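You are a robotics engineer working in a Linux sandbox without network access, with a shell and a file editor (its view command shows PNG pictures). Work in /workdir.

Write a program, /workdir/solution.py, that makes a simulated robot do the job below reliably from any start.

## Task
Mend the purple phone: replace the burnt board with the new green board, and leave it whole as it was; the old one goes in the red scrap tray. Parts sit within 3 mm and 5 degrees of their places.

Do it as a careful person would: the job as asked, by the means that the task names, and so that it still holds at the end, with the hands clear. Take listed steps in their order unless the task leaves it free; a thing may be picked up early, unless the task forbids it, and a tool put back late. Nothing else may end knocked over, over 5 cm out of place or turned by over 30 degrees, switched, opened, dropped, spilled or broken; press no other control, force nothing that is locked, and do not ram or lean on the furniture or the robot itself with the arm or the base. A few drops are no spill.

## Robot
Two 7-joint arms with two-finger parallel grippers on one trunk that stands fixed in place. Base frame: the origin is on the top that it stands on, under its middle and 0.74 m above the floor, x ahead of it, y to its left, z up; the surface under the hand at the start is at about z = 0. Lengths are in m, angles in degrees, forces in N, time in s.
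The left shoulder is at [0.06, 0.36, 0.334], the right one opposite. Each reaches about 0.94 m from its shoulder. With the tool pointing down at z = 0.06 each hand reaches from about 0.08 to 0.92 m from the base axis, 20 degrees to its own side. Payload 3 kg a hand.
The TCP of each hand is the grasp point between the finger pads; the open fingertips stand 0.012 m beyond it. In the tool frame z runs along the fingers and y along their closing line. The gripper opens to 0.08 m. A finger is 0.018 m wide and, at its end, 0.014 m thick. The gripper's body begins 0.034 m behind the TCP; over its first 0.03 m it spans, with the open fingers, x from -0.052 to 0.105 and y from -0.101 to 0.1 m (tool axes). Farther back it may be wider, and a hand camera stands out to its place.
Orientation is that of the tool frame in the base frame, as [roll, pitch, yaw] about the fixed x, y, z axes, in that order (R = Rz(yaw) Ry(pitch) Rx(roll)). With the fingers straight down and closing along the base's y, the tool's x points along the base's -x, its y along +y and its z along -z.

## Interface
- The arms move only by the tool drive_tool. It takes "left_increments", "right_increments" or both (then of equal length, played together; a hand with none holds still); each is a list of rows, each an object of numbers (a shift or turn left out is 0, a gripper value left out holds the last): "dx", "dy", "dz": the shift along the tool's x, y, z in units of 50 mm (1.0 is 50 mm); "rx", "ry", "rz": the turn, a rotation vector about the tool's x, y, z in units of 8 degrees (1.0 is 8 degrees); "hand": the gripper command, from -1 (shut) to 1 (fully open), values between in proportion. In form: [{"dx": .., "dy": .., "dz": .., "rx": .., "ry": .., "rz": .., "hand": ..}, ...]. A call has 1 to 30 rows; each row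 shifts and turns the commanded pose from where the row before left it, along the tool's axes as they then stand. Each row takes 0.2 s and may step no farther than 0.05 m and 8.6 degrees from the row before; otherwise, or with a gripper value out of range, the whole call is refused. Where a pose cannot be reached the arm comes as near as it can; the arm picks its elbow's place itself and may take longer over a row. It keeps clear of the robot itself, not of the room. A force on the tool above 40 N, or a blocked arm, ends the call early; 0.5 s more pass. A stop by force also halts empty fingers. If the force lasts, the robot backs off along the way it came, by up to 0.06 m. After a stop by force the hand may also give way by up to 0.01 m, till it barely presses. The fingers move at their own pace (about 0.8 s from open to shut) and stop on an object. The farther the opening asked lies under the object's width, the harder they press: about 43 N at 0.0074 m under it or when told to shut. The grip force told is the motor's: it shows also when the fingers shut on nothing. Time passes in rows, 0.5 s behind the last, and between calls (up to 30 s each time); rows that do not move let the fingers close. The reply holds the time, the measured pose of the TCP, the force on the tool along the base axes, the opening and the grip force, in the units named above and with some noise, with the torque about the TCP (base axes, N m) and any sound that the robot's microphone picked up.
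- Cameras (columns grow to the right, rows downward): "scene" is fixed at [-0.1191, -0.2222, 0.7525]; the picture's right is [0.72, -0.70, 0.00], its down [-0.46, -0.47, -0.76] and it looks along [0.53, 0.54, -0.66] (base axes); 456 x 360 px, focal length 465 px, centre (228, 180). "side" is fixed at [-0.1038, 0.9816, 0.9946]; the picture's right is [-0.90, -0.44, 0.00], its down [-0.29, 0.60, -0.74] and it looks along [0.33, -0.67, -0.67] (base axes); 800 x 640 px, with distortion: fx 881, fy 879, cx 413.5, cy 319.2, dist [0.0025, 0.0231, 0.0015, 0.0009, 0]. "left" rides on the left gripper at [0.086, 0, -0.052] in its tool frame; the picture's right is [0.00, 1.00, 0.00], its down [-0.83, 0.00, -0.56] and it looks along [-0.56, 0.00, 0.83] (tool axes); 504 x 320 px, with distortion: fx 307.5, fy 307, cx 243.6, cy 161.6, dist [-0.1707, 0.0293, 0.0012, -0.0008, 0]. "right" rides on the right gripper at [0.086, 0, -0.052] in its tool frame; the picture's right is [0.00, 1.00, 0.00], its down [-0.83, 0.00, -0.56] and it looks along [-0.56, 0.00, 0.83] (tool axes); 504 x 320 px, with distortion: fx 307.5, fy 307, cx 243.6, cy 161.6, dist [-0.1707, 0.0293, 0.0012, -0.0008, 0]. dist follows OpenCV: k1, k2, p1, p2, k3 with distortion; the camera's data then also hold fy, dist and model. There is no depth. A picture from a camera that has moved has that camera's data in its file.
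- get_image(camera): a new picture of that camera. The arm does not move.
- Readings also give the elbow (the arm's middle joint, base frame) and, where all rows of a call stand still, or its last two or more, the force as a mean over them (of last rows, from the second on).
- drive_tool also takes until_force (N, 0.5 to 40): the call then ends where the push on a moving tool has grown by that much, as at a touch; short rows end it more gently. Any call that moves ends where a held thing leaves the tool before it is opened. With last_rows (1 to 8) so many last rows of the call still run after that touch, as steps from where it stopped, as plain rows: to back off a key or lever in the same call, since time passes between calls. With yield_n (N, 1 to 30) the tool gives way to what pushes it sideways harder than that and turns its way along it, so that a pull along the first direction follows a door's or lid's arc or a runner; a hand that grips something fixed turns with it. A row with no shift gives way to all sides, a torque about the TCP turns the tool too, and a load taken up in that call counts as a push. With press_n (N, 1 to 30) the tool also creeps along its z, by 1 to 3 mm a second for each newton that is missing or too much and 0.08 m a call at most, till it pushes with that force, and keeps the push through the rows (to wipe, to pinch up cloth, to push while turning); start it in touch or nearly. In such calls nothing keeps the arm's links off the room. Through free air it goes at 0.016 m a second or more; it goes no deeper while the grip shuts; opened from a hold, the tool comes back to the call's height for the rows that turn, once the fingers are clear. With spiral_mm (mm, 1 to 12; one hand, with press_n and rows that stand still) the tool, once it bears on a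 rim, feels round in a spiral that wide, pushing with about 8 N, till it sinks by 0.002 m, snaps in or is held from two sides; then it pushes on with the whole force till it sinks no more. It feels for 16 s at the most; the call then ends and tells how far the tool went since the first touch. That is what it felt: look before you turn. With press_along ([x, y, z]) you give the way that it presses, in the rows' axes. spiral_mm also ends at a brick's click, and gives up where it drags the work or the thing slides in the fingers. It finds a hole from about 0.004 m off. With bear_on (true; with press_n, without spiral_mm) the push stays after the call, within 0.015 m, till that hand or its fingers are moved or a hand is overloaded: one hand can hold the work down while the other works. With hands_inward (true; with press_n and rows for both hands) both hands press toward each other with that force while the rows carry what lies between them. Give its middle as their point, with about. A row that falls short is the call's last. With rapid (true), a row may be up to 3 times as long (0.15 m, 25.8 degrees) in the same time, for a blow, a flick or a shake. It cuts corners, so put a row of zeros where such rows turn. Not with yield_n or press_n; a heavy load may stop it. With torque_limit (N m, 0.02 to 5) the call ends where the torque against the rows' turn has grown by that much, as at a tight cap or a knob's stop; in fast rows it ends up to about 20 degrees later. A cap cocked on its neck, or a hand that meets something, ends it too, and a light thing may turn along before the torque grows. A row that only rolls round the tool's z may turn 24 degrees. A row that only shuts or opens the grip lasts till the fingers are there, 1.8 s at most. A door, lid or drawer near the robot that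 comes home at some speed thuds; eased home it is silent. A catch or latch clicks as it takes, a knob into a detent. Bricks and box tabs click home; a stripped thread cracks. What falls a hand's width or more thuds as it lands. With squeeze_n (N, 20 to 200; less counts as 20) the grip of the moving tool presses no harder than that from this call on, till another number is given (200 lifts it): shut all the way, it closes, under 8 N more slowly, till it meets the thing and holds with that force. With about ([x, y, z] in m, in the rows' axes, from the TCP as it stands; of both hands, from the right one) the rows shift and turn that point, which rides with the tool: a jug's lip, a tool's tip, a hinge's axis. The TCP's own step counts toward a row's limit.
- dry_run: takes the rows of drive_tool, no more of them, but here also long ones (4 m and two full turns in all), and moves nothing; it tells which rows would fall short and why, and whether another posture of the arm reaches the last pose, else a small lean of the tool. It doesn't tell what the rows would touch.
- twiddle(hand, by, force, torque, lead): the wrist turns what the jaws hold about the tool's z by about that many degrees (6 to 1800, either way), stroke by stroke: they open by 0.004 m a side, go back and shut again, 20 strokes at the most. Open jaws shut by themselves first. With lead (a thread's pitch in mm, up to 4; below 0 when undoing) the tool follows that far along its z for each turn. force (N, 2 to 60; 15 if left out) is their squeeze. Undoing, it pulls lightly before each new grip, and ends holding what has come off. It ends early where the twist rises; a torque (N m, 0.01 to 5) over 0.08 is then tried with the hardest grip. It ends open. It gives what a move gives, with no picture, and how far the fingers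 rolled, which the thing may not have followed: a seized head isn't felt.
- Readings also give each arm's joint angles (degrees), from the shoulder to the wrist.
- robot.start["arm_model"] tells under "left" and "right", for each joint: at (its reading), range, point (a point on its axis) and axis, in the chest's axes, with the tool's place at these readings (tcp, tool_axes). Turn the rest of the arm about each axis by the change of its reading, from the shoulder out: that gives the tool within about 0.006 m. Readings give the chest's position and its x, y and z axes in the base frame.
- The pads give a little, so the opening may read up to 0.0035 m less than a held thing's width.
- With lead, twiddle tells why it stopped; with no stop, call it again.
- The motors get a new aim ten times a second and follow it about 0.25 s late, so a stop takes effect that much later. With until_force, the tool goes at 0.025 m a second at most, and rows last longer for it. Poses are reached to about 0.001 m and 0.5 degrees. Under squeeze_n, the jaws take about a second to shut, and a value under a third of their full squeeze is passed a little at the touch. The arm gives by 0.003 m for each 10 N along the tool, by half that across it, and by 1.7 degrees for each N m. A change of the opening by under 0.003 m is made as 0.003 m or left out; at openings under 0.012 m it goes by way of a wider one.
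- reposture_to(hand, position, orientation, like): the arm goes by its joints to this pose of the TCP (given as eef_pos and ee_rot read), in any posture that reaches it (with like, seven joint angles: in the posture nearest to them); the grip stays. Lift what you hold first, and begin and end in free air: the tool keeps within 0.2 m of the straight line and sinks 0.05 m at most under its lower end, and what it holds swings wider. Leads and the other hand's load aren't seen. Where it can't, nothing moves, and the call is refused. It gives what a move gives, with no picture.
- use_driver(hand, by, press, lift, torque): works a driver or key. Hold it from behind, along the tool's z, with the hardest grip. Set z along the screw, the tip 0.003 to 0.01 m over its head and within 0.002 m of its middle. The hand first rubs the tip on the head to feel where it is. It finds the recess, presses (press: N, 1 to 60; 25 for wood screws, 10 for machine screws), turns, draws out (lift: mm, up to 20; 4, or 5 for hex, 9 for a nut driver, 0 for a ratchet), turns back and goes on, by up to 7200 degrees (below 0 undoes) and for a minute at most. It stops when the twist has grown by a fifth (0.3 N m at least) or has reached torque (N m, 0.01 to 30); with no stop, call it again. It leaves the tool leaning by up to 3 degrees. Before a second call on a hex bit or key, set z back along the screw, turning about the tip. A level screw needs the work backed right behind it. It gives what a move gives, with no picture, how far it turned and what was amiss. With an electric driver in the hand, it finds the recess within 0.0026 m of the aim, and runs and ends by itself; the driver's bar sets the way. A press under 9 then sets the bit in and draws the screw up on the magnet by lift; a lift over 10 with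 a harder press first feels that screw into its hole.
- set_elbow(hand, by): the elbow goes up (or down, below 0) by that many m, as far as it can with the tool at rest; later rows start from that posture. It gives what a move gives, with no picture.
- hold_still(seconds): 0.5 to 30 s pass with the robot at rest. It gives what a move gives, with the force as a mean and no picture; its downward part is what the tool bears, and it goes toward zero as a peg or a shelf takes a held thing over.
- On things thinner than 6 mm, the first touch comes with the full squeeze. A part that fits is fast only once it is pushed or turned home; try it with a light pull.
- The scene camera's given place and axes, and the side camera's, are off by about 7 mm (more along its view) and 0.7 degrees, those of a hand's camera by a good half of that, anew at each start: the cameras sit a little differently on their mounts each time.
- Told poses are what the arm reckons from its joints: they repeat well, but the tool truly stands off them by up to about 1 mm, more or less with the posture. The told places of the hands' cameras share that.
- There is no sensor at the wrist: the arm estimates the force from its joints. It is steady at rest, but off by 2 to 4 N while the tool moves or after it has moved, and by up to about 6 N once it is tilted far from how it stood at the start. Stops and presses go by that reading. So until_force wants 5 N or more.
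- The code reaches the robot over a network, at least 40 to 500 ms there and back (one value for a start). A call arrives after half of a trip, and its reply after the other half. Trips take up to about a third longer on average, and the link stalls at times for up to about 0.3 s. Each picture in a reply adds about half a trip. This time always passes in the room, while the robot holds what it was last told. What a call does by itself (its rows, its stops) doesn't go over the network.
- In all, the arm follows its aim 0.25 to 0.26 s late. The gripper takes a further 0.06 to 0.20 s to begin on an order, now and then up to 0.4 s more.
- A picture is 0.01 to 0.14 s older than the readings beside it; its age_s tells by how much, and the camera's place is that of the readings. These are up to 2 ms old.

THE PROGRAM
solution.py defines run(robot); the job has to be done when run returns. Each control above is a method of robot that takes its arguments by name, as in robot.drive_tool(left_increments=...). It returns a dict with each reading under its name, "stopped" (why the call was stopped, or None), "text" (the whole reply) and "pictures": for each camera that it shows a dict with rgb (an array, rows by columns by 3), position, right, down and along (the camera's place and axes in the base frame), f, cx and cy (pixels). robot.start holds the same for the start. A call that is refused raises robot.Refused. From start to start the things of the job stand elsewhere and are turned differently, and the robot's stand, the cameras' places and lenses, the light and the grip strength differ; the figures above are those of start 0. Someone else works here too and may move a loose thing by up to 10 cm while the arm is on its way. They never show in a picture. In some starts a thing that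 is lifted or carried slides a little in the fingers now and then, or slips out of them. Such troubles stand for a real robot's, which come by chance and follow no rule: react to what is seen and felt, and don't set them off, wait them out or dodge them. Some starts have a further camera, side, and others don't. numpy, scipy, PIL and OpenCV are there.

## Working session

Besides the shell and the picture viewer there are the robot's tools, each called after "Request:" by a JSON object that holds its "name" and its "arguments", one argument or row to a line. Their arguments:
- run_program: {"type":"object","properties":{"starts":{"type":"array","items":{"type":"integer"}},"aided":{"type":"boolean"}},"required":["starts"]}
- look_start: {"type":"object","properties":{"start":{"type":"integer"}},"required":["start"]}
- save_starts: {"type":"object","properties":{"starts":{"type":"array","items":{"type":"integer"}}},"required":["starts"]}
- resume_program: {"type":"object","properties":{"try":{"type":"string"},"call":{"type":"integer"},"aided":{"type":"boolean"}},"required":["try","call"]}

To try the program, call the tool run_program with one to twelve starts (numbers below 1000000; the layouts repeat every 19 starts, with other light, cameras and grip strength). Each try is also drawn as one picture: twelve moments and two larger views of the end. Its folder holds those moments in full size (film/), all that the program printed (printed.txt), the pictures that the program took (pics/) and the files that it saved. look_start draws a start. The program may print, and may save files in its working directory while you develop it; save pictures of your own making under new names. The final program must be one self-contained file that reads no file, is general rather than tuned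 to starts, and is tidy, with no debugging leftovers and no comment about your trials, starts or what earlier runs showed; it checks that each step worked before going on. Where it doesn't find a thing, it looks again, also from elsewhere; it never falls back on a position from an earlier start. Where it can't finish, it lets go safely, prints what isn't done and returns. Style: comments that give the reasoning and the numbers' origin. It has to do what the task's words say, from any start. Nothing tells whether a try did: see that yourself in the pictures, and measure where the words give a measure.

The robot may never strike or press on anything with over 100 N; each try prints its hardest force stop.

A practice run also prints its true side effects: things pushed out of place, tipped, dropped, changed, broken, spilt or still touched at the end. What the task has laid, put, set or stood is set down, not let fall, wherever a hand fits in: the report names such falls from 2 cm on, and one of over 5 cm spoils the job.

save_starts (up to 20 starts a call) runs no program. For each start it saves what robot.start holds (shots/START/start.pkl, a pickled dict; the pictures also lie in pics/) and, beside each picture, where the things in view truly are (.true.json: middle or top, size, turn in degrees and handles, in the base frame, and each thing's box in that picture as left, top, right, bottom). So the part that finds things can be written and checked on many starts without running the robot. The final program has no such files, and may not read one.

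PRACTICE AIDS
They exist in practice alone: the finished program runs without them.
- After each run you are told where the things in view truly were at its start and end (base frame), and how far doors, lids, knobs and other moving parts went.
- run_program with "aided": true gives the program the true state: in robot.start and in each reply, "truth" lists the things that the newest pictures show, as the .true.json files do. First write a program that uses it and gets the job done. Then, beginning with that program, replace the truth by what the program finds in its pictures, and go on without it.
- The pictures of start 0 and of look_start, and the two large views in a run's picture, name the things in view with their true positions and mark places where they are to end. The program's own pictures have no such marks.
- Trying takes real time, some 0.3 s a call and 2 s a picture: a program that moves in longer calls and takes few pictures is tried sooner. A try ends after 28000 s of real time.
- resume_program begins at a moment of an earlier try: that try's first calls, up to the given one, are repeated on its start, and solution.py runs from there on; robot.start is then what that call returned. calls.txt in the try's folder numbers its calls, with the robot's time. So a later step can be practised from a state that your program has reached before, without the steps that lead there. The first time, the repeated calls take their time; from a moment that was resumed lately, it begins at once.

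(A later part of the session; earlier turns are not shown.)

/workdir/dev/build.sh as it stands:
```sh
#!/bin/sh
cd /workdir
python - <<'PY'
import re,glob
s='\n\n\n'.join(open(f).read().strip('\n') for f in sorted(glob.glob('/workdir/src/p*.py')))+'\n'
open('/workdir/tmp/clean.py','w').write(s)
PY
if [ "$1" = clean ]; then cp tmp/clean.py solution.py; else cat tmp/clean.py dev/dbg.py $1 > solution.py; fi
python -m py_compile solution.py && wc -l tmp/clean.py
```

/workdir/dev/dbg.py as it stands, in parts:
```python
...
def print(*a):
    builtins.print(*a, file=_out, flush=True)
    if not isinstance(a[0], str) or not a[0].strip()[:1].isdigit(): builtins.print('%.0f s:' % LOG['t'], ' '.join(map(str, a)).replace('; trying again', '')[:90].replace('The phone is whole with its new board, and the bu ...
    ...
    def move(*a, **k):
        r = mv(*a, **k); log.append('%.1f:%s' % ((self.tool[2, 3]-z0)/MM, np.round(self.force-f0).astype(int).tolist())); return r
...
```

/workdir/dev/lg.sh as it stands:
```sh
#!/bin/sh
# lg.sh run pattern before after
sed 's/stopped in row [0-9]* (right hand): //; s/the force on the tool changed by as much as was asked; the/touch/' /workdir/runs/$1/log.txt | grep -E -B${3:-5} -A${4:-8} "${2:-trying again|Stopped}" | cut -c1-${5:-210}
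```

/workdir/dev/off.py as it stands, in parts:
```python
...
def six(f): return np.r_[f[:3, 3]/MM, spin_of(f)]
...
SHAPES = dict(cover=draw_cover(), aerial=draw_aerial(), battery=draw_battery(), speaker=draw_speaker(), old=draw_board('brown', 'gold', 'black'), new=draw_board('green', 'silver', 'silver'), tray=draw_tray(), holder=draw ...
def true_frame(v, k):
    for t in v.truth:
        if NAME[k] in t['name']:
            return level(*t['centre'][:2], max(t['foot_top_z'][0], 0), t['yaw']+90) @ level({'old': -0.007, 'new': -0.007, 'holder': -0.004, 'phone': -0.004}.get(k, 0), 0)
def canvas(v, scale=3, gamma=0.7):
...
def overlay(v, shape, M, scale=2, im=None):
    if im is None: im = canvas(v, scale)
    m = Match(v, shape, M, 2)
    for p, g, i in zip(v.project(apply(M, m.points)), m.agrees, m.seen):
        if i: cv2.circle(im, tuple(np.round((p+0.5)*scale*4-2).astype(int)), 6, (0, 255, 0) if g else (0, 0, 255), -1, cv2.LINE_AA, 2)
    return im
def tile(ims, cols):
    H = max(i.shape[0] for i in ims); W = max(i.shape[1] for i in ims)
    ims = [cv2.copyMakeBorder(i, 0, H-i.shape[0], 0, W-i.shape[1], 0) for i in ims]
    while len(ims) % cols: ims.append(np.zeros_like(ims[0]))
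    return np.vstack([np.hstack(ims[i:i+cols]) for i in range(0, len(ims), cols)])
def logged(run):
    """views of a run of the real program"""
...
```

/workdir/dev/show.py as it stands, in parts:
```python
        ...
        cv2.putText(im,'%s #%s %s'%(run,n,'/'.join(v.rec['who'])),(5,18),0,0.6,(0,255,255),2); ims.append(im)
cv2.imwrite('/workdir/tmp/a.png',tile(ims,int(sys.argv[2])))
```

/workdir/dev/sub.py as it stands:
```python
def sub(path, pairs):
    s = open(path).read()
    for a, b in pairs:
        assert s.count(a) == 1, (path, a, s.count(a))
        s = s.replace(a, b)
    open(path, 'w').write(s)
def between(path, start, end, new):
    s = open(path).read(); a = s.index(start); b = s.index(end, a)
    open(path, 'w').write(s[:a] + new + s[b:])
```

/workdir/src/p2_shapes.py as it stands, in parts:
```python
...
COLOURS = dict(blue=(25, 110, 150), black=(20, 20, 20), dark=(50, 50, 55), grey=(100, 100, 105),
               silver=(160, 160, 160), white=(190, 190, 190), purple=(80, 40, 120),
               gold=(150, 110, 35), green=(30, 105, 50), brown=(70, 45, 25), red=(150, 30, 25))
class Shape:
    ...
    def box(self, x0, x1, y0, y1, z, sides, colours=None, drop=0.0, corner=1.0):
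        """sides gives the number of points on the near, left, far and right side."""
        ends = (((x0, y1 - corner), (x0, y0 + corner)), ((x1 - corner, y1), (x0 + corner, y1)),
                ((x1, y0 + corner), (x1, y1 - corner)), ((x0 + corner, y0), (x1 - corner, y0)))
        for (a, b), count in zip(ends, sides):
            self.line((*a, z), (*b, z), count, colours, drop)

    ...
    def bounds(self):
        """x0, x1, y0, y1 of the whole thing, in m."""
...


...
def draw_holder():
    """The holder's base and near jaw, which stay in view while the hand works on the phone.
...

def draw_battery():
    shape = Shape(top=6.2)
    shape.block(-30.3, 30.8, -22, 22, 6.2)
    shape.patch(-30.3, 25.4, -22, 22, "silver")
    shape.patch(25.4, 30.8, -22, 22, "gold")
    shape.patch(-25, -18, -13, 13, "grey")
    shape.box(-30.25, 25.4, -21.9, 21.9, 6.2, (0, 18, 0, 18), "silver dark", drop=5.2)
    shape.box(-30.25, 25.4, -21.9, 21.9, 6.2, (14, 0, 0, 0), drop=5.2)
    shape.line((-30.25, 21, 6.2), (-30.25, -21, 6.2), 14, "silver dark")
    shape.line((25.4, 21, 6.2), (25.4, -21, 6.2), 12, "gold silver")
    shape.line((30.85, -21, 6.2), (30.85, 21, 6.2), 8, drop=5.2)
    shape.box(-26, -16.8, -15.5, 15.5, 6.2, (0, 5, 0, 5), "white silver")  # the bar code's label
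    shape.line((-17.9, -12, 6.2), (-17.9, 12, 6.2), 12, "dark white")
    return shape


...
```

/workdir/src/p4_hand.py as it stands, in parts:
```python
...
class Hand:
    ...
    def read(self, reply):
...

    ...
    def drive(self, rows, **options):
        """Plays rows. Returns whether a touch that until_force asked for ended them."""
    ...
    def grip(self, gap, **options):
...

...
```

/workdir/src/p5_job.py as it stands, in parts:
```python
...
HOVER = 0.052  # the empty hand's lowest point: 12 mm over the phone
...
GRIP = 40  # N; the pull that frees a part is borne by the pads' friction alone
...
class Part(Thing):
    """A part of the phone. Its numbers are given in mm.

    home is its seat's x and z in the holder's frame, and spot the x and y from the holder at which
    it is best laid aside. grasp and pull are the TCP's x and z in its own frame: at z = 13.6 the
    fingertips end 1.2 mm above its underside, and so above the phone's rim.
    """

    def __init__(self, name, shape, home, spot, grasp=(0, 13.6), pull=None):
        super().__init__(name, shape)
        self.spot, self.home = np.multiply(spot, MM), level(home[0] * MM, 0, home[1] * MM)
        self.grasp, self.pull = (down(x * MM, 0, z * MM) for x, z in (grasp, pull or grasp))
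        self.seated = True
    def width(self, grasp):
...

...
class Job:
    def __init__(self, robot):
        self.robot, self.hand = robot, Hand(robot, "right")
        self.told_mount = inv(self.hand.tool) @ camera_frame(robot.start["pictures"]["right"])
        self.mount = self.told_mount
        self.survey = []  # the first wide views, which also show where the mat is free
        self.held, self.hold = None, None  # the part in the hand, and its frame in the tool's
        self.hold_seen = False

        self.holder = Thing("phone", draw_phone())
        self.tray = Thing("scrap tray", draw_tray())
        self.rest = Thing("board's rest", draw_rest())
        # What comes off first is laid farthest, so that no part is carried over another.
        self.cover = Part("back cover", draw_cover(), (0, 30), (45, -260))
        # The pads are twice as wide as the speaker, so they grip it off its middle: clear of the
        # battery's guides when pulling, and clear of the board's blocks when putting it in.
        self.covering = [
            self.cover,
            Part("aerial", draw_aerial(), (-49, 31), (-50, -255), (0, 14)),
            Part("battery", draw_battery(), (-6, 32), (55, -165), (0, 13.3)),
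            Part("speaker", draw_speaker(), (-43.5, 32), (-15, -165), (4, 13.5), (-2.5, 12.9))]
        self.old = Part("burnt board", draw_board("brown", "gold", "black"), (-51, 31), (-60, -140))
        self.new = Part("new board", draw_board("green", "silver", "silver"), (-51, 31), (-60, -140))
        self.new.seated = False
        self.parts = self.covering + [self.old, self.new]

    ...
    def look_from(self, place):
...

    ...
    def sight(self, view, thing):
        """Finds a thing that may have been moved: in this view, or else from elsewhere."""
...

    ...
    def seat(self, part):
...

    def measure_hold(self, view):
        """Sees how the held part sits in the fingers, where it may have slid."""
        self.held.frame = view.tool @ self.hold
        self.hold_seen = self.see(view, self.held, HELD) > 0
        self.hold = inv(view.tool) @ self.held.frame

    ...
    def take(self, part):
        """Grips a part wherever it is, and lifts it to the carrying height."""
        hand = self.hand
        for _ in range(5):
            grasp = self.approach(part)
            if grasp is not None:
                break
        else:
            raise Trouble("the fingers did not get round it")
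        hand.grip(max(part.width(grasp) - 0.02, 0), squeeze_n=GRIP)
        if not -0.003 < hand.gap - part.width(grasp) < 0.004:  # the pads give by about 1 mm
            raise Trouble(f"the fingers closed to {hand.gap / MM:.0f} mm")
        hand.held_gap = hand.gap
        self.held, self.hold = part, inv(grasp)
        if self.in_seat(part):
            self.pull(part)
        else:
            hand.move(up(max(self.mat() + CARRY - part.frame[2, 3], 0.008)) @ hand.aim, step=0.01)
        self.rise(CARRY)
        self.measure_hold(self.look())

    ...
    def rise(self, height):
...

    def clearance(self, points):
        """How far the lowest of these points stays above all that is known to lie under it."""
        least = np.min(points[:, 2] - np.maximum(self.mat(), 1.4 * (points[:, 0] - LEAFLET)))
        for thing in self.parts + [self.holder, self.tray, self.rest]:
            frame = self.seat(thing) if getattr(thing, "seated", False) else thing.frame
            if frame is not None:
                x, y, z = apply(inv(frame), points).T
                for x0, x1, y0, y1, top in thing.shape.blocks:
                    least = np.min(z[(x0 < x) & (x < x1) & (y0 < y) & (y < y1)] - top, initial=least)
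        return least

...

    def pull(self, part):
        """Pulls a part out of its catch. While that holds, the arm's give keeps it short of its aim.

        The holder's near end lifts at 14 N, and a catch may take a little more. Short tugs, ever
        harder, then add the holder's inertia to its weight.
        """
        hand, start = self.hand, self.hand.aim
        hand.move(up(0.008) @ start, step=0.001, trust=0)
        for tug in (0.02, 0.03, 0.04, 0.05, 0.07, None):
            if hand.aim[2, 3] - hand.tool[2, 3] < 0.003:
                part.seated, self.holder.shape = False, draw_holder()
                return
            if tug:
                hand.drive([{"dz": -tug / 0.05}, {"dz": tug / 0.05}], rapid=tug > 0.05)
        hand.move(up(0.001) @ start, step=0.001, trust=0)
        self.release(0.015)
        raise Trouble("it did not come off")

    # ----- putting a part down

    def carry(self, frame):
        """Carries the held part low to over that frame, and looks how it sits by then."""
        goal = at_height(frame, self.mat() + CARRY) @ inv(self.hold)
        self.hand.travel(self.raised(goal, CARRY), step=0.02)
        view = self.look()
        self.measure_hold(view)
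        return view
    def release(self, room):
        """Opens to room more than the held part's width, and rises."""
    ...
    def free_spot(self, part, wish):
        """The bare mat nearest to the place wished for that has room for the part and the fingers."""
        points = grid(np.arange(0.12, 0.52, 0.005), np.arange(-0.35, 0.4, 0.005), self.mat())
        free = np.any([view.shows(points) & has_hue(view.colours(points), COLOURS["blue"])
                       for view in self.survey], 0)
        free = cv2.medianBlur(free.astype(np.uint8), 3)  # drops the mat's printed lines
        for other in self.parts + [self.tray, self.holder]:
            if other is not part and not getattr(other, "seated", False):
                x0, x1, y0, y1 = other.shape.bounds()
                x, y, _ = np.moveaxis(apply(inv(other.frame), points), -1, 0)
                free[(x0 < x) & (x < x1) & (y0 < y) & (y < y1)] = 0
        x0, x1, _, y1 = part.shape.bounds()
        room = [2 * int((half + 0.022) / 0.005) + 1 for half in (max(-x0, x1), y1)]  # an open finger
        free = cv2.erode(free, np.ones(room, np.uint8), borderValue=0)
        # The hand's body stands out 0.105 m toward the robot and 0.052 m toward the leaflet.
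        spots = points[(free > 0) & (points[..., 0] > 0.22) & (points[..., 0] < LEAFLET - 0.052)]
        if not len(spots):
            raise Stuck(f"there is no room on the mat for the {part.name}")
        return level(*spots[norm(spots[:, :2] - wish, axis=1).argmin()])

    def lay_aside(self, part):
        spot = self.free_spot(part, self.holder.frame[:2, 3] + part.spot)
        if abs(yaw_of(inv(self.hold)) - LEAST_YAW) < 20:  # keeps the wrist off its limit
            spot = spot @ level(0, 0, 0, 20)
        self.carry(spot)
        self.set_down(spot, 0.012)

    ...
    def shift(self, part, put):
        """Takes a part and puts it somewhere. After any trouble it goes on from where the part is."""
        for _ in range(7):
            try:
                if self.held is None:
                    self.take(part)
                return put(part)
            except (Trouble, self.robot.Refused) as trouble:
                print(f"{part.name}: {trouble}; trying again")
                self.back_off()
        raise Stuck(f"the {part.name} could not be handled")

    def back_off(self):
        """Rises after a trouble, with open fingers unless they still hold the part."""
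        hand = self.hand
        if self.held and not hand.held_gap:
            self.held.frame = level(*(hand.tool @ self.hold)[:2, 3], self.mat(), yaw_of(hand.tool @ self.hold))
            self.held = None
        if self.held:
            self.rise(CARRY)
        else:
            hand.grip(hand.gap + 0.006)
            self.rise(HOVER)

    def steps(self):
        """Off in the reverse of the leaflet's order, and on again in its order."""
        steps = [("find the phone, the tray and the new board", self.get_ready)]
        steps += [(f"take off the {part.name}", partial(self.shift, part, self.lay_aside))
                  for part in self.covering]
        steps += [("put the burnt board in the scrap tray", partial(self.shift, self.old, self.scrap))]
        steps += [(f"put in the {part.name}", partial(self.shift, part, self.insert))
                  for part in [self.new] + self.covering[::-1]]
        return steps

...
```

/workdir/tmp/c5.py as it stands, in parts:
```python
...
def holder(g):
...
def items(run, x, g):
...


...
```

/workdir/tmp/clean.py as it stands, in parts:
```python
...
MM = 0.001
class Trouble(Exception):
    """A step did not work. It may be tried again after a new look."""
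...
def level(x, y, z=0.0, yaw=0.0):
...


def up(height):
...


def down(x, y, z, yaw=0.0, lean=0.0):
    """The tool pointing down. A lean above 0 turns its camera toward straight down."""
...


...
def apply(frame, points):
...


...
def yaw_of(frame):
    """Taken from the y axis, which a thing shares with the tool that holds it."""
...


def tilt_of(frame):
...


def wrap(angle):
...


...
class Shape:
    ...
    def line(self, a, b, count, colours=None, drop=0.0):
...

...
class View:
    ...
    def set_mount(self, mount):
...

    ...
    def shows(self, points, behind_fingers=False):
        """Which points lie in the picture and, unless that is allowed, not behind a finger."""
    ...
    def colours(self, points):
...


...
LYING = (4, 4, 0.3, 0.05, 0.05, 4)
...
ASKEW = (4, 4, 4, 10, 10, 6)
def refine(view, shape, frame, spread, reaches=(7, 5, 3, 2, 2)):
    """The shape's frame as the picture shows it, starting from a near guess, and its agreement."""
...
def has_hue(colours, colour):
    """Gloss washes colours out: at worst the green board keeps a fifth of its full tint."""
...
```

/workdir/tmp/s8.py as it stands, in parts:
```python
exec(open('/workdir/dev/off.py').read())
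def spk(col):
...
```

Request:
{"name": "run_program", "arguments": {
  "starts": [111,101,128],
  "aided": true
}}

```text
start 111: the program ran to its end; ended at 449 s after 399 calls; force stops 0; side effects: none; picture: runs/023_start111/film.png
truly, at the start (base frame, m): new green board middle [0.166, 0.218, 0.016], turned -89.0 degrees; purple back cover middle [0.275, 0.1, 0.035], turned -90.0 degrees; scrap top [0.33, 0.255, 0.004], turned -90.0 degrees; leaflet middle [0.569, 0.176, 0.133], turned -91.0 degrees; clamped phone middle [0.279, 0.1, 0.019], turned -90.0 degrees; red scrap tray middle [0.33, 0.255, 0.01], turned -90.0 degrees
truly, at the end (base frame, m): new green board middle [0.231, 0.099, 0.034], turned -90.0 degrees; silver battery pack middle [0.33, -0.027, 0.003], turned -70.0 degrees; black aerial cover middle [0.226, -0.105, 0.004], turned -90.0 degrees; purple back cover middle [0.32, -0.102, 0.005], turned -90.0 degrees; scrap top [0.33, 0.255, 0.004], turned -90.0 degrees; clamped phone middle [0.279, 0.099, 0.019], turned -90.0 degrees; leaflet middle [0.569, 0.176, 0.133], turned -91.0 degrees; green battery cell middle [0.312, -0.305, 0.013], turned -90.0 degrees; green battery cell middle [0.274, -0.305, 0.013], turned -90.0 degrees; red scrap tray middle [0.33, 0.255, 0.01], turned -90.0 degrees; green battery cell middle [0.236, -0.305, 0.013], turned -90.0 degrees; white cell rest middle [0.255, -0.305, 0.003], turned -90.0 degrees; port board rest middle [0.164, 0.218, 0.007], turned -89.0 degrees; green battery cell middle [0.198, -0.305, 0.013], turned -90.0 degrees
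179 s: new board: it has to be gripped anew
277 s: battery: it has to be gripped anew
301 s: battery: it has to be gripped anew
346 s: battery: it has to be gripped anew
368 s: battery: it has to be gripped anew
399 s: battery: it has to be gripped anew
421 s: battery: it has to be gripped anew
443 s: battery: it has to be gripped anew
444 s: Stopped: the battery could not be handled. Not done: put in the battery; put in the aerial

start 101: the program ran to its end; ended at 347 s after 314 calls; force stops 0; side effects: none; picture: runs/023_start101/film.png
truly, at the start (base frame, m): new green board middle [0.292, 0.257, 0.016], turned -103.0 degrees; purple back cover middle [0.325, 0.05, 0.035], turned -90.0 degrees; scrap top [0.38, 0.205, 0.004], turned -90.0 degrees; leaflet middle [0.581, 0.138, 0.133], turned -86.0 degrees; red scrap tray middle [0.38, 0.205, 0.01], turned -90.0 degrees; port board rest middle [0.29, 0.257, 0.007], turned -103.0 degrees; clamped phone middle [0.329, 0.05, 0.019], turned -90.0 degrees; green battery cell middle [0.362, -0.355, 0.013], turned -90.0 degrees
truly, at the end (base frame, m): new green board middle [0.28, 0.062, 0.034], turned -94.0 degrees; purple back cover middle [0.324, 0.059, 0.035], turned -95.0 degrees; burnt board middle [0.381, 0.206, 0.007], turned -90.0 degrees; scrap top [0.38, 0.206, 0.004], turned -90.0 degrees; clamped phone middle [0.328, 0.058, 0.019], turned -95.0 degrees; red scrap tray middle [0.38, 0.206, 0.01], turned -90.0 degrees; port board rest middle [0.29, 0.257, 0.007], turned -103.0 degrees; leaflet middle [0.581, 0.138, 0.133], turned -86.0 degrees
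145 s: burnt board: it left the fingers
180 s: burnt board: the arm fell short
343 s: OK

start 128: the program ran to its end; ended at 409 s after 298 calls; force stops 0; side effects: none; picture: runs/023_start128/film.png
truly, at the start (base frame, m): new green board middle [0.276, 0.197, 0.016], turned -83.0 degrees; purple back cover middle [0.325, 0.05, 0.035], turned -90.0 degrees; scrap top [0.38, 0.205, 0.004], turned -90.0 degrees; leaflet middle [0.606, 0.017, 0.133], turned -85.0 degrees; red scrap tray middle [0.38, 0.205, 0.01], turned -90.0 degrees; port board rest middle [0.274, 0.197, 0.007], turned -83.0 degrees
truly, at the end (base frame, m): new green board middle [0.281, 0.049, 0.034], turned -89.0 degrees; purple back cover middle [0.325, 0.049, 0.035], turned -90.0 degrees; burnt board middle [0.381, 0.206, 0.007], turned -91.0 degrees; scrap top [0.381, 0.207, 0.004], turned -90.0 degrees; clamped phone middle [0.329, 0.05, 0.019], turned -90.0 degrees; port board rest middle [0.274, 0.197, 0.007], turned -83.0 degrees; red scrap tray middle [0.381, 0.207, 0.01], turned -90.0 degrees; leaflet middle [0.606, 0.017, 0.133], turned -85.0 degrees
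404 s: OK
```

```bash
cd /workdir && dev/lg.sh 023_start111 "^ *2(2[0-9]|[3-7][0-9]|8[0-9])\." 0 0 170 | grep -v "see phone\|^--" | sed 's/take\/approach\/measure//; s/ d \[[^]]*\]//' | head -40; echo; dev/lg.sh 023_start101 "fell short" 22 6 170 | sed 's/take\/approach\/measure//; s/ d \[[^]]*\]//'
```

```text
 220.9   #45 take/approach see speaker 1.00 [260.9 -24.6 -0.7 yaw 0.5 tilt 0.0] T ([0.261, -0.025, 0.002], 1.0, 0)
 223.5   #46 take see speaker 0.77 [261.0 -24.8 43.3 yaw 0.6 tilt 0.1] T ([0.262, -0.025, 0.046], 1.0, 0)
 223.5     gap 47.2 hold [-0.1  0.1 -0.3  0.  -0.1 -0.1] F [-0.4 -0.4 -0.6]
 223.5 INSERT speaker
 225.8   #47 insert/line_up/carry see speaker 1.00 [230.8 100.4 43.5 yaw 0.6 tilt 0.1] T ([0.231, 0.1, 0.046], 0.0, 0)
 227.5   #48 insert/line_up see speaker 0.99 [231.4 99.0 40.3 yaw 0.1 tilt 0.1] T ([0.232, 0.099, 0.043], 0.0, 0)
 231.1     stop: touch [234.9 99.6 46.1 yaw -0.1 tilt 0.1] F [-1.6 -0.9  0.8] gap 0.0472
 233.4     heard: snap -> open 3
 233.4     press 24 from z 46.1 -0.1:[0, 0, 1] -0.4:[0, 0, 4] -0.5:[1, 1, 6]
 233.4     release at [234.8 99.8 45.6 yaw -0.1 tilt 0.3] part-seat [-0.4  0.3  0.9 -0.1 -0.1  0.1] hold [-0.3 -0.  -0.2  0.1  0.1 -0.3]
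 235.4     heard: pop -> open 4
 237.4   #49 insert/press_home see speaker 0.90 [232.9 99.5 31.6 yaw 0.2 tilt 0.0] T ([0.232, 0.1, 0.036], 0.0, 0)
 244.6     heard: snap -> open 3
 244.6     stop: touch [231.7 99.2 49.1 yaw 0.0 tilt 0.1] F [ 0.  -0.2  0.5] gap 0.0
 244.6     press 30 from z 49.1 
 247.9   #50 insert/press_home see speaker 0.91 [231.2 99.4 31.3 yaw 0.1 tilt 0.0] T ([0.231, 0.099, 0.035], 0.0, 0)
 247.9 TAKE battery
 252.1   #51 take/approach see battery 1.00 [329.7 -30.3 -0.7 yaw -0.1 tilt 0.0] T ([0.33, -0.03, 0.003], 0.0, 0)
 252.1     grasp [ 0.3  0.  13.3] turn 90 rel tilt 0 tool [329.9 -30.3 12.6 yaw 89.9 tilt 0.0] room 0.015 bite 5.3
 252.1     grasp [ 0.3  0.  13.3] turn 90 rel tilt 0 tool [329.9 -30.3 12.6 yaw 89.9 tilt 0.0] room 0.015 bite 5.3
 257.2   #52 take/approach see battery 0.76 [330.2 -29.7 -1.3 yaw -0.3 tilt 5.4] T ([0.33, -0.03, 0.003], 0.0, 0)
 257.2   #52 take/approach search battery -0.72 [330.4 -28.5 -0.9 yaw -0.1 tilt 0.0] d  T ([0.33, -0.03, 0.003], 0.0, 0)
 257.2   #52 take/approach search battery 0.86 [330.2 -29.7 -1.3 yaw -0.3 tilt 5.4] T ([0.33, -0.03, 0.003], 0.0, 0)
 257.2     grasp [ 0.3 -0.1 14.8] turn 90 rel tilt 0 tool [330.3 -28.4 13.5 yaw 89.7 tilt 5.4] room 0.015 bite 3.8
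 264.1   #53 take/approach see battery 0.74 [329.8 -28.7 -1.3 yaw -0.5 tilt 5.4] T ([0.33, -0.03, 0.003], 0.0, 0)
 267.1   #54 take see battery 0.79 [330.9 -30.0 43.9 yaw -0.5 tilt 6.1] T ([0.331, -0.03, 0.048], 0.0, 0)
 267.1     gap 59.7 hold [ 0.4 -0.6  0.5 -0.  -0.2 90.1] F [ 0.4  0.4 -1. ]
 267.1 INSERT battery
 267.1 LAY_ASIDE battery
 268.1   #55 insert/lay_aside/carry see battery 0.80 [330.2 -30.9 42.8 yaw -0.0 tilt 0.2] T ([0.33, -0.032, 0.046], 0.0, 6)
 272.9     stop: touch [330.7 -30.2 15.9 yaw 90.2 tilt 0.4] F [-0.4 -0.2  1.4] gap 0.0597
 272.9     release at [330.7 -30.2 15.9 yaw 90.2 tilt 0.4] part-seat [  61.7 -128.8  -29.3   -0.1   -0.1   -0. ] hold [-0.8  0.4  0.6 -0.1  0.4 90.3]
 276.6   #56 insert/lay_aside/set_down see battery 0.77 [330.7 -30.8 -1.7 yaw 0.8 tilt 5.5] T ([0.331, -0.031, 0.003], 0.0, 0)
 276.6   #56 insert/lay_aside/set_down search battery -0.73 [330.9 -29.9 -0.9 yaw 0.5 tilt 0.0] d  T ([0.331, -0.031, 0.003], 0.0, 0)
 276.6   #56 insert/lay_aside/set_down search battery 0.88 [330.7 -31.0 -1.5 yaw 0.6 tilt 5.7] T ([0.331, -0.031, 0.003], 0.0, 0)
 278.4 TAKE battery
 278.4     grasp [ 0.3 -0.1 14.8] turn 90 rel tilt 0 tool [330.9 -29.7 13.2 yaw 90.6 tilt 5.7] room 0.015 bite 3.8
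 280.7   #57 take/approach see battery 0.92 [330.7 -31.7 -1.4 yaw 0.5 tilt 5.7] T ([0.331, -0.031, 0.003], 0.0, 0)
 280.7     grasp [ 0.3 -0.1 14.7] turn 90 rel tilt 0 tool [330.9 -30.4 13.2 yaw 90.5 tilt 5.7] room 0.015 bite 3.9
 286.9   #58 take/approach see battery 0.73 [330.7 -30.3 -1.3 yaw 0.0 tilt 5.7] T ([0.331, -0.031, 0.003], 0.0, 0)

 148.9 HUNT burnt board
 154.0   #32 take/approach/sight/hunt search burnt board -0.51 [279.9 57.7 -0.6 yaw -10.2 tilt 0.0] d  T ([0.283, 0.062, 0.034], -5.0, 0)
 154.0   #32 take/approach/sight/hunt search burnt board -0.37 [376.7 259.8 4.5 yaw 50.1 tilt 23.8] d  T ([0.283, 0.062, 0.034], -5.0, 0)
 154.0   #32 take/approach/sight/hunt search burnt board -0.43 [278.1 58.8 12.9 yaw -8.5 tilt 0.0] d  T ([0.283, 0.062, 0.034], -5.0, 0)
 154.0   #32 take/approach/sight/hunt search burnt board -0.47 [277.2 60.5 19.2 yaw -4.3 tilt 7.7] d  T ([0.283, 0.062, 0.034], -5.0, 0)
 154.0   #32 take/approach/sight/hunt search burnt board -0.63 [276.4 63.0 33.4 yaw -5.0 tilt 0.0] d  T ([0.283, 0.062, 0.034], -5.0, 0)
 154.0   #32 take/approach/sight/hunt search burnt board -0.73 [275.7 64.1 37.1 yaw -3.8 tilt 10.5] d  T ([0.283, 0.062, 0.034], -5.0, 0)
 160.1   #33 take/approach/sight/hunt search burnt board -0.47 [287.0 58.0 -0.6 yaw -1.5 tilt 0.0] d  T ([0.283, 0.062, 0.034], -5.0, 0)
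 160.1   #33 take/approach/sight/hunt search burnt board -0.63 [286.1 59.3 3.0 yaw -4.8 tilt 11.3] d  T ([0.283, 0.062, 0.034], -5.0, 0)
 160.1   #33 take/approach/sight/hunt search burnt board -0.51 [282.2 58.3 12.9 yaw -2.6 tilt 0.0] d  T ([0.283, 0.062, 0.034], -5.0, 0)
 160.1   #33 take/approach/sight/hunt search burnt board -0.63 [281.9 60.5 14.9 yaw -6.8 tilt 15.9] d  T ([0.283, 0.062, 0.034], -5.0, 0)
 160.1   #33 take/approach/sight/hunt search burnt board -0.65 [274.4 62.9 33.4 yaw -5.1 tilt 0.0] d  T ([0.283, 0.062, 0.034], -5.0, 0)
 160.1   #33 take/approach/sight/hunt search burnt board 0.77 [274.7 63.0 33.5 yaw -4.1 tilt 7.6] T ([0.283, 0.062, 0.034], -5.0, 
 169.7   #34 take/approach see burnt board 0.74 [276.4 62.5 31.1 yaw -4.9 tilt 0.6] T ([0.283, 0.062, 0.034], -5.0, 0)
 169.7   #34 take/approach search burnt board -0.73 [273.5 62.5 33.3 yaw -5.2 tilt 0.0] d  T ([0.283, 0.062, 0.034], -5.0, 0)
 169.7   #34 take/approach search burnt board -0.56 [273.0 62.6 31.6 yaw -5.8 tilt 6.6] d  T ([0.283, 0.062, 0.034], -5.0, 0)
 169.7   #34 take/approach search burnt board -0.33 [303.3 63.8 12.9 yaw -7.8 tilt 0.0] d  T ([0.283, 0.062, 0.034], -5.0, 0)
 169.7   #34 take/approach search burnt board -0.60 [297.6 62.9 14.1 yaw -5.8 tilt 11.6] d  T ([0.283, 0.062, 0.034], -5.0, 0)
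 169.7   #34 take/approach search burnt board -0.25 [203.5 7.2 -0.6 yaw 179.8 tilt 0.0] d  T ([0.283, 0.062, 0.034], -5.0, 0)
 169.7   #34 take/approach search burnt board -0.26 [203.6 7.0 -0.8 yaw 179.0 tilt 3.2] d  T ([0.283, 0.062, 0.034], -5.0, 0)
 176.7   #35 take/approach see burnt board 0.84 [276.0 62.6 31.0 yaw -5.0 tilt 0.6] T ([0.283, 0.062, 0.034], -5.0, 0)
 179.8     heard: pop -> open 5
burnt board: the arm fell short; trying again
 179.8 SCRAP burnt board
 183.1   #36 scrap/carry see burnt board 0.67 [371.4 204.4 42.4 yaw 0.0 tilt 5.2] T ([0.378, 0.205, 0.045], 0.0, 5)
 183.1   #36 scrap/carry see scrap tray 0.94 [381.3 204.5 -0.6 yaw -0.2 tilt 0.0] T ([0.38, 0.205, 0.01], 0.0, 0)
 189.2     stop: touch [373.3 205.0 18.0 yaw -0.2 tilt 5.0] F [-0.2  1.5 -0.1] gap 0.0449
 189.2     release at [373.3 205.0 18.0 yaw -0.2 tilt 5.0] part-seat [ 99.8 156.1 -26.8  -0.    0.1  -0. ] hold [-0.8 -0.1  0.8 -0.3  5.2 -0.1]
 192.2   #37 scrap/set_down see burnt board 0.87 [374.5 204.8 3.4 yaw 0.3 tilt 0.0] T ([0.381, 0.206, 0.007], 0.0, 0)
```

```bash
cd /workdir && dev/lg.sh 023_start101 "left the fingers" 5 3 170 | sed 's/take\/approach\/measure//; s/ d \[[^]]*\]//'; awk '$2>128 && $2<147 {printf "%s ", $2}' runs/023_start101/calls.txt; cat > dev/t2.py <<'EOF'
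exec(open('/workdir/dev/off.py').read())
ims = []
for run in ('023_start111', '023_start101', '022_start129', '018_start110'):
    V = logged(run); m = V[10].mount
    xs, ys = np.arange(0.12, 0.52, 0.002), np.arange(-0.35, 0.4, 0.002)
    P = np.stack(np.broadcast_arrays(xs[:, None], ys, 0), -1); im = np.zeros(P.shape, np.float32)
    for n in (1, 2, 3):
        V[n].set_mount(m); s = V[n].shows(P); im[s] = V[n].colours(P)[s]
    im = im[::-1, ::-1, ::-1].astype(np.uint8).copy()
    for y in (-0.3, -0.2, -0.1, 0, 0.1, 0.2, 0.3): cv2.putText(im, '%.1f' % y, (int((0.4-y)/0.002)-10, 198), 0, 0.35, (0, 255, 255)); cv2.line(im, (int((0.4-y)/0.002), 180), (int((0.4-y)/0.002), 188), (0, 255, 255))
    ims.append(cv2.resize(im, None, fx=1.3, fy=1.3))
V = logged('023_start111')
for n in (52, 57):
    v = V[n]; T = [t for t in v.truth if 'battery pack' in t['name']][0]
    f, s = refine(v, SHAPES['battery'], level(*T['centre'][:2], -0.0007, 0), LYING); print(s, six(f))
    ims.append(overlay(v, SHAPES['battery'], f, 1.5)[100:360, 130:617])
cv2.imwrite('/workdir/tmp/a.png', tile(ims, 2))
EOF
OMP_NUM_THREADS=1 python dev/t2.py
```

```text
 137.2   #29 take/approach see phone 1.00 [325.2 48.9 -0.6 yaw -0.1 tilt 0.0] T ([0.329, 0.05, 0.019], 0.0, 0)
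 143.5   #30 take see burnt board -0.54 [269.5 48.1 40.5 yaw 0.2 tilt 1.4] d  T ([0.279, 0.049, 0.043], 0.0, 4)
 143.5     gap 44.9 hold [-0.  0.  0.  0.  0. -0.] F [ -1.8   1.3 -12.8]
 143.5 SCRAP burnt board
 144.8     stop: the held thing left the tool; the commanded pose is now the [301.6 92.4 57.0 yaw 0.1 tilt 0.2] F [0.1 0.9 0.5] gap 0.0262
burnt board: it left the fingers; trying again
 146.6 TAKE burnt board
 146.6     grasp [ 0.   0.  18.1] turn -0 rel tilt 0 tool [301.6 92.4 17.5 yaw 0.0 tilt 0.0] room 0 bite 0.0
 148.9   #31 take/approach see burnt board -0.23 [303.6 93.9 -0.6 yaw 2.1 tilt 0.0] d  T ([0.283, 0.062, 0.034], -5.0, 0)
128.1 129.9 130.0 130.3 131.1 132.7 132.8 133.1 134.1 135.6 137.2 137.3 138.5 140.7 141.7 142.7 143.5 143.6 143.7 144.8 145.8 146.6 146.9 0.7169811320754716 [330.36 -28.48  -0.93   0.    -0.    -0.08]
0.7358490566037735 [330.87 -30.8   -0.9   -0.    -0.     0.38]
```

View /workdir/tmp/a.png

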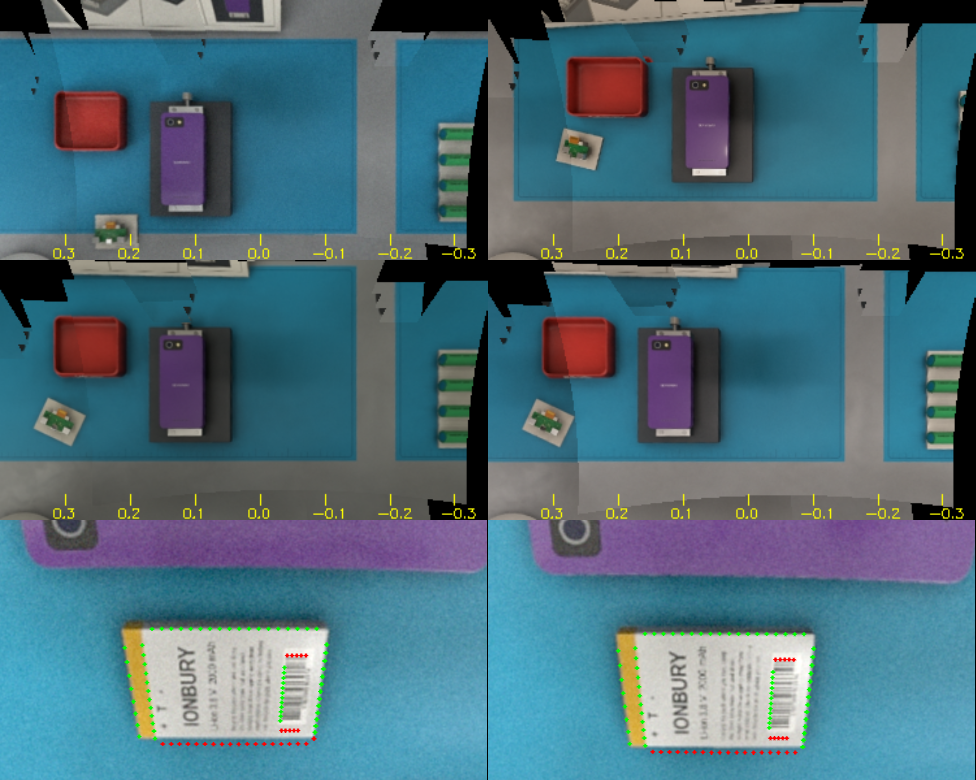

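```bash
cd /workdir && cat > dev/t3.py <<'EOF'
exec(open('/workdir/dev/off.py').read())
src = open('/workdir/src/p2_shapes.py').read()
def variant(a, b):
    assert a in src; g = dict(globals()); exec(src.replace(a, b), g); return g['draw_battery']()
L = '    shape.box(-30.25, 25.4, -21.9, 21.9, 6.2, (0, 18, 0, 18), "silver dark", drop=5.2)\n'
B = '    shape.box(-26, -16.8, -15.5, 15.5, 6.2, (0, 5, 0, 5), "white silver")  # the bar code\'s label\n'
VS = dict(now=SHAPES['battery'], nodrop=variant(L, L.replace(', drop=5.2', '')))
src = src.replace(B, '')
VS['nodrop-nolabel'] = variant(L, L.replace(', drop=5.2', ''))
res = {k: {} for k in VS}
for run in ['018_start%d' % i for i in (101, 103, 106, 107, 108, 109, 110)] + ['023_start111', '023_start128', '022_start128', '022_start124']:
    V = logged(run)
    for v in V.values():
        fs = [f for f in v.rec['fits'] if f[0] == 'battery' and f[3]]
        T = [t for t in v.truth if 'battery pack' in t['name']]
        if not fs or not T or v.rec['held']: continue
        f0 = fs[-1][2]; kind = 'tilted' if T[0]['tilt'] > 3 else 'side' if abs(wrap(yaw_of(v.tool) - yaw_of(f0))) > 45 else 'seat' if f0[2, 3] > 0.02 else 'mat'
        if kind != 'tilted': f0 = level(*f0[:2, 3], T[0]['foot_top_z'][0] - 0.0005, yaw_of(f0))
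        for k, sh in VS.items():
            f, s = refine(v, sh, f0, LYING if kind != 'tilted' else ASKEW); g, s2 = refine(v, sh, f0, ASKEW)
            res[k].setdefault(kind, []).append((s, s2, abs(tilt_of(g) - T[0]['tilt']), *(f[:2, 3] - T[0]['centre'][:2])/MM))
for k in VS:
    for kind, r in res[k].items(): r = np.array(r); print(k, kind, len(r), 'mean', r.mean(0), 'min', r[:, :2].min(0), 'sd xy', r[:, 3:].std(0))
EOF
OMP_NUM_THREADS=1 python dev/t3.py
```

```text
now mat 27 mean [ 1.    1.    0.2  -0.12 -0.04] min [0.99 0.99] sd xy [0.46 0.48]
now seat 8 mean [ 0.97  0.97  0.08  0.04 -0.16] min [0.87 0.89] sd xy [0.55 0.32]
now side 23 mean [ 0.76  0.86  4.88  0.84 -0.88] min [0.63 0.73] sd xy [0.79 2.03]
now tilted 59 mean [ 1.    1.    0.31 -0.07  2.65] min [0.95 0.95] sd xy [0.12 0.17]
nodrop mat 27 mean [ 1.    1.    0.2  -0.12 -0.04] min [0.99 0.99] sd xy [0.46 0.48]
nodrop seat 8 mean [ 0.97  0.97  0.08  0.04 -0.16] min [0.87 0.89] sd xy [0.55 0.32]
nodrop side 23 mean [ 0.98  0.99  0.39  0.52 -0.73] min [0.92 0.95] sd xy [0.45 1.04]
nodrop tilted 59 mean [ 1.    1.    0.18 -0.18  2.67] min [0.99 0.99] sd xy [0.19 0.13]
nodrop-nolabel mat 27 mean [ 1.    1.    0.22 -0.12 -0.04] min [0.99 0.99] sd xy [0.46 0.48]
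nodrop-nolabel seat 8 mean [ 0.97  0.96  0.08  0.04 -0.16] min [0.85 0.86] sd xy [0.55 0.32]
nodrop-nolabel side 23 mean [ 0.99  1.    0.5   0.52 -0.73] min [0.92 0.99] sd xy [0.45 1.06]
nodrop-nolabel tilted 59 mean [ 1.    1.    0.08 -0.11  2.7 ] min [1. 1.] sd xy [0.19 0.13]
```

```bash
cd /workdir && python - <<'EOF'
exec(open('/workdir/dev/sub.py').read())
sub('src/p2_shapes.py', [
('(0, 18, 0, 18), "silver dark", drop=5.2)', '(0, 18, 0, 18), "silver dark")'),
('''    shape.box(-26, -16.8, -15.5, 15.5, 6.2, (0, 5, 0, 5), "white silver")  # the bar code's label
''', ''),
('''12, "dark white")
''', '''12, "dark white")  # the bar code's edge
''')])
P = 'src/p5_job.py'
sub(P, [
('''    home is its seat's x and z in the holder's frame, and spot the x and y from the holder at which
    it is best laid aside. grasp''', '''    home is its seat's x and z in the holder's frame, and spot the x from the robot and the y from the
    holder at which it is best laid aside. grasp'''),
('''        # What comes off first is laid farthest, so that no part is carried over another.
''', '''        # The spots leave room round each part, and no part is carried over another.
'''),
('(0, 30), (45, -260))', '(0, 30), (385, -215))'),
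('(-49, 31), (-50, -255), (0, 14))', '(-49, 31), (390, -130), (0, 14))'),
('(-6, 32), (55, -165), (0, 13.3))', '(-6, 32), (260, -215), (0, 13.3))'),
('(-43.5, 32), (-15, -165), (4, 13.5)', '(-43.5, 32), (250, -135), (4, 13.5)'),
('"black"), (-51, 31), (-60, -140))', '"black"), (-51, 31), (310, -130))'),
('"silver"), (-51, 31), (-60, -140))', '"silver"), (-51, 31), (310, -130))'),
('self.holder.frame[:2, 3] + part.spot)', 'part.spot + (0, self.holder.frame[1, 3]))'),
])
between(P, '        free = np.any([view.shows(points)', '        # The hand\'s body stands out', '''        mat = np.any([view.shows(points) & has_hue(view.colours(points), COLOURS["blue"])
                      for view in self.survey], 0)
        mat = cv2.medianBlur(mat.astype(np.uint8), 3)  # drops its printed lines
        empty = np.ones_like(mat)
        for other, frame in self.placed():
            x, y, _ = np.moveaxis(apply(inv(frame), points), -1, 0)
            for x0, x1, y0, y1, _ in other.shape.blocks if other is not part else ():
                empty[(x0 < x) & (x < x1) & (y0 < y) & (y < y1)] = 0
        x0, x1, _, y1 = part.shape.bounds()
        free = True
        for area, margin in ((mat, 0.005), (empty, 0.03)):  # an open finger stands out 0.022 m
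            room = [2 * int((half + margin) / 0.005) + 1 for half in (max(-x0, x1), y1)]
            free &= cv2.erode(area, np.ones(room, np.uint8), borderValue=0) > 0
''')
sub(P, [('points[(free > 0) & (points', 'points[free & (points'),
('''        for thing in self.parts + [self.holder, self.tray, self.rest]:
            frame = self.seat(thing) if getattr(thing, "seated", False) else thing.frame
            if frame is not None:
                x, y, z = apply(inv(frame), points).T
                for x0, x1, y0, y1, top in thing.shape.blocks:
                    least = np.min(z[(x0 < x) & (x < x1) & (y0 < y) & (y < y1)] - top, initial=least)
''', '''        for thing, frame in self.placed():
            x, y, z = apply(inv(frame), points).T
            for x0, x1, y0, y1, top in thing.shape.blocks:
                least = np.min(z[(x0 < x) & (x < x1) & (y0 < y) & (y < y1)] - top, initial=least)
'''),
('''    def measure_hold(self, view):''', '''    def placed(self):
        """All things with their frames."""
        things = [(thing, thing.frame) for thing in (self.holder, self.tray, self.rest)]
        things += [(part, self.seat(part) if part.seated else part.frame) for part in self.parts]
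        return [(thing, frame) for thing, frame in things if frame is not None]

    def measure_hold(self, view):'''),
('''        hand.grip(max(part.width(grasp) - 0.02, 0), squeeze_n=GRIP)
''', '''        catches = hand.open_catches
        hand.grip(max(part.width(grasp) - 0.02, 0), squeeze_n=GRIP)
'''),
('''            self.pull(part)
''', '''            self.pull(part, catches)
'''),
])
between(P, '    def pull(self, part):', '    # ----- putting a part down', '''    def pull(self, part, catches):
        """Pulls a part out of its catch. While that holds, the arm's give keeps it short of its aim.

        The holder's near end lifts at 14 N, and a catch may take a little more. Short tugs, ever
        harder, then add the holder's inertia to its weight.
        """
        hand, start = self.hand, self.hand.aim
        self.holder.shape = draw_holder()
        try:
            for tug in (0, 0.04, 0.05, 0.07, 0.09):
                if tug:
                    hand.drive([{"dz": -tug / 0.05}, {"dz": (tug + 0.002) / 0.05}], rapid=True)
                    hand.aim = up(-0.002) @ hand.aim
                hand.move(up(0.01) @ start, step=0.001, trust=0)
                if hand.aim[2, 3] - hand.tool[2, 3] < 0.003 and hand.force[2] > -8:
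                    part.seated = False
                    return
        finally:
            part.seated &= hand.open_catches <= catches  # it may pop and then leave the fingers
        hand.move(up(0.001) @ start, step=0.001, trust=0)
        self.release(0.015)
        raise Trouble("it did not come off")

''')
between(P, '    def back_off(self):', '    def steps(self):', '''    def back_off(self):
        """Rises after a trouble, with open fingers unless they still hold the part."""
        hand = self.hand
        if self.held and not hand.held_gap:
            lost = hand.tool @ self.hold
            self.held.frame, self.held = level(*lost[:2, 3], self.mat(), yaw_of(lost)), None
        if not self.held:
            hand.grip(hand.gap + 0.006)
        self.rise(HOVER)

''')
sub(P, [('''        for _ in range(7):
            try:
                if self.held is None:
                    self.take(part)
''', '''        for attempt in range(7):
            try:
                if self.held is None:
                    if attempt:  # whatever went wrong may have shifted the holder too
                        self.sight(self.look_from(self.holder.frame @ down(-0.02, 0, 0.08)), self.holder)
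                    self.take(part)
''')])
EOF
dev/build.sh && OMP_NUM_THREADS=1 python dev/t1.py | head -2; grep -n "def pull" -A3 dev/dbg.py
```

```text
1258 tmp/clean.py
new board grasp xyz [ 0.   0.  13.6] turn 0 rel tilt 0 tool yaw 20 tilt 0 room 0.015 bite 4.5 0.25 s
back cover grasp xyz [ 0.   0.  13.6] turn -0 rel tilt 0 tool yaw -0 tilt 0 room 0.015 bite 9.0 0.13 s
```

Request:
{"name": "run_program", "arguments": {
  "starts": [111,101,109],
  "aided": true
}}

```text
start 111: the program ran to its end; ended at 353 s after 317 calls; force stops 0; side effects: none; picture: runs/024_start111/film.png
truly, at the start (base frame, m): new green board middle [0.166, 0.218, 0.016], turned -89.0 degrees; purple back cover middle [0.275, 0.1, 0.035], turned -90.0 degrees; scrap top [0.33, 0.255, 0.004], turned -90.0 degrees; leaflet middle [0.569, 0.176, 0.133], turned -91.0 degrees; clamped phone middle [0.279, 0.1, 0.019], turned -90.0 degrees; red scrap tray middle [0.33, 0.255, 0.01], turned -90.0 degrees
truly, at the end (base frame, m): new green board middle [0.231, 0.099, 0.034], turned -90.0 degrees; purple back cover middle [0.275, 0.099, 0.035], turned -90.0 degrees; burnt board middle [0.33, 0.254, 0.007], turned -90.0 degrees; scrap top [0.33, 0.255, 0.004], turned -90.0 degrees; clamped phone middle [0.279, 0.099, 0.019], turned -90.0 degrees; port board rest middle [0.164, 0.218, 0.007], turned -89.0 degrees; red scrap tray middle [0.33, 0.255, 0.01], turned -90.0 degrees; leaflet middle [0.569, 0.176, 0.133], turned -91.0 degrees
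184 s: new board: it has to be gripped anew
349 s: OK

start 101: the program ran to its end; ended at 310 s after 273 calls; force stops 0; side effects: none; picture: runs/024_start101/film.png
truly, at the start (base frame, m): new green board middle [0.292, 0.257, 0.016], turned -103.0 degrees; purple back cover middle [0.325, 0.05, 0.035], turned -90.0 degrees; scrap top [0.38, 0.205, 0.004], turned -90.0 degrees; leaflet middle [0.581, 0.138, 0.133], turned -86.0 degrees; red scrap tray middle [0.38, 0.205, 0.01], turned -90.0 degrees; port board rest middle [0.29, 0.257, 0.007], turned -103.0 degrees; clamped phone middle [0.329, 0.05, 0.019], turned -90.0 degrees; green battery cell middle [0.362, -0.355, 0.013], turned -90.0 degrees
truly, at the end (base frame, m): new green board middle [0.278, 0.049, 0.034], turned -89.0 degrees; purple back cover middle [0.322, 0.049, 0.035], turned -90.0 degrees; burnt board middle [0.38, 0.205, 0.007], turned -90.0 degrees; scrap top [0.38, 0.206, 0.004], turned -90.0 degrees; clamped phone middle [0.326, 0.049, 0.019], turned -89.0 degrees; red scrap tray middle [0.38, 0.206, 0.01], turned -90.0 degrees; port board rest middle [0.29, 0.257, 0.007], turned -103.0 degrees; leaflet middle [0.581, 0.138, 0.133], turned -86.0 degrees; green battery cell middle [0.324, -0.355, 0.013], turned -90.0 degrees; green battery cell middle [0.286, -0.355, 0.013], turned -90.0 degrees; green battery cell middle [0.362, -0.355, 0.013], turned -90.0 degrees; white cell rest middle [0.305, -0.355, 0.003], turned -90.0 degrees; green battery cell middle [0.248, -0.355, 0.013], turned -90.0 degrees
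306 s: OK

start 109: the program ran to its end; ended at 412 s after 286 calls; force stops 0; side effects: none; picture: runs/024_start109/film.png
truly, at the start (base frame, m): new green board middle [0.276, 0.197, 0.016], turned -83.0 degrees; purple back cover middle [0.325, 0.05, 0.035], turned -90.0 degrees; scrap top [0.38, 0.205, 0.004], turned -90.0 degrees; leaflet middle [0.606, 0.017, 0.133], turned -85.0 degrees; clamped phone middle [0.329, 0.05, 0.019], turned -90.0 degrees; red scrap tray middle [0.38, 0.205, 0.01], turned -90.0 degrees
truly, at the end (base frame, m): new green board middle [0.277, 0.049, 0.034], turned -89.0 degrees; purple back cover middle [0.321, 0.049, 0.035], turned -89.0 degrees; burnt board middle [0.381, 0.206, 0.007], turned -90.0 degrees; scrap top [0.38, 0.205, 0.004], turned -90.0 degrees; clamped phone middle [0.325, 0.049, 0.019], turned -89.0 degrees; port board rest middle [0.274, 0.197, 0.007], turned -83.0 degrees; red scrap tray middle [0.38, 0.205, 0.01], turned -90.0 degrees; leaflet middle [0.606, 0.017, 0.133], turned -85.0 degrees; green battery cell middle [0.324, -0.355, 0.013], turned -90.0 degrees; green battery cell middle [0.286, -0.355, 0.013], turned -90.0 degrees; green battery cell middle [0.362, -0.355, 0.013], turned -90.0 degrees; white cell rest middle [0.305, -0.355, 0.003], turned -90.0 degrees; green battery cell middle [0.248, -0.355, 0.013], turned -90.0 degrees
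407 s: OK
```

```bash
cd /workdir && dev/build.sh dev/drop.py
```

```text
1258 tmp/clean.py
```

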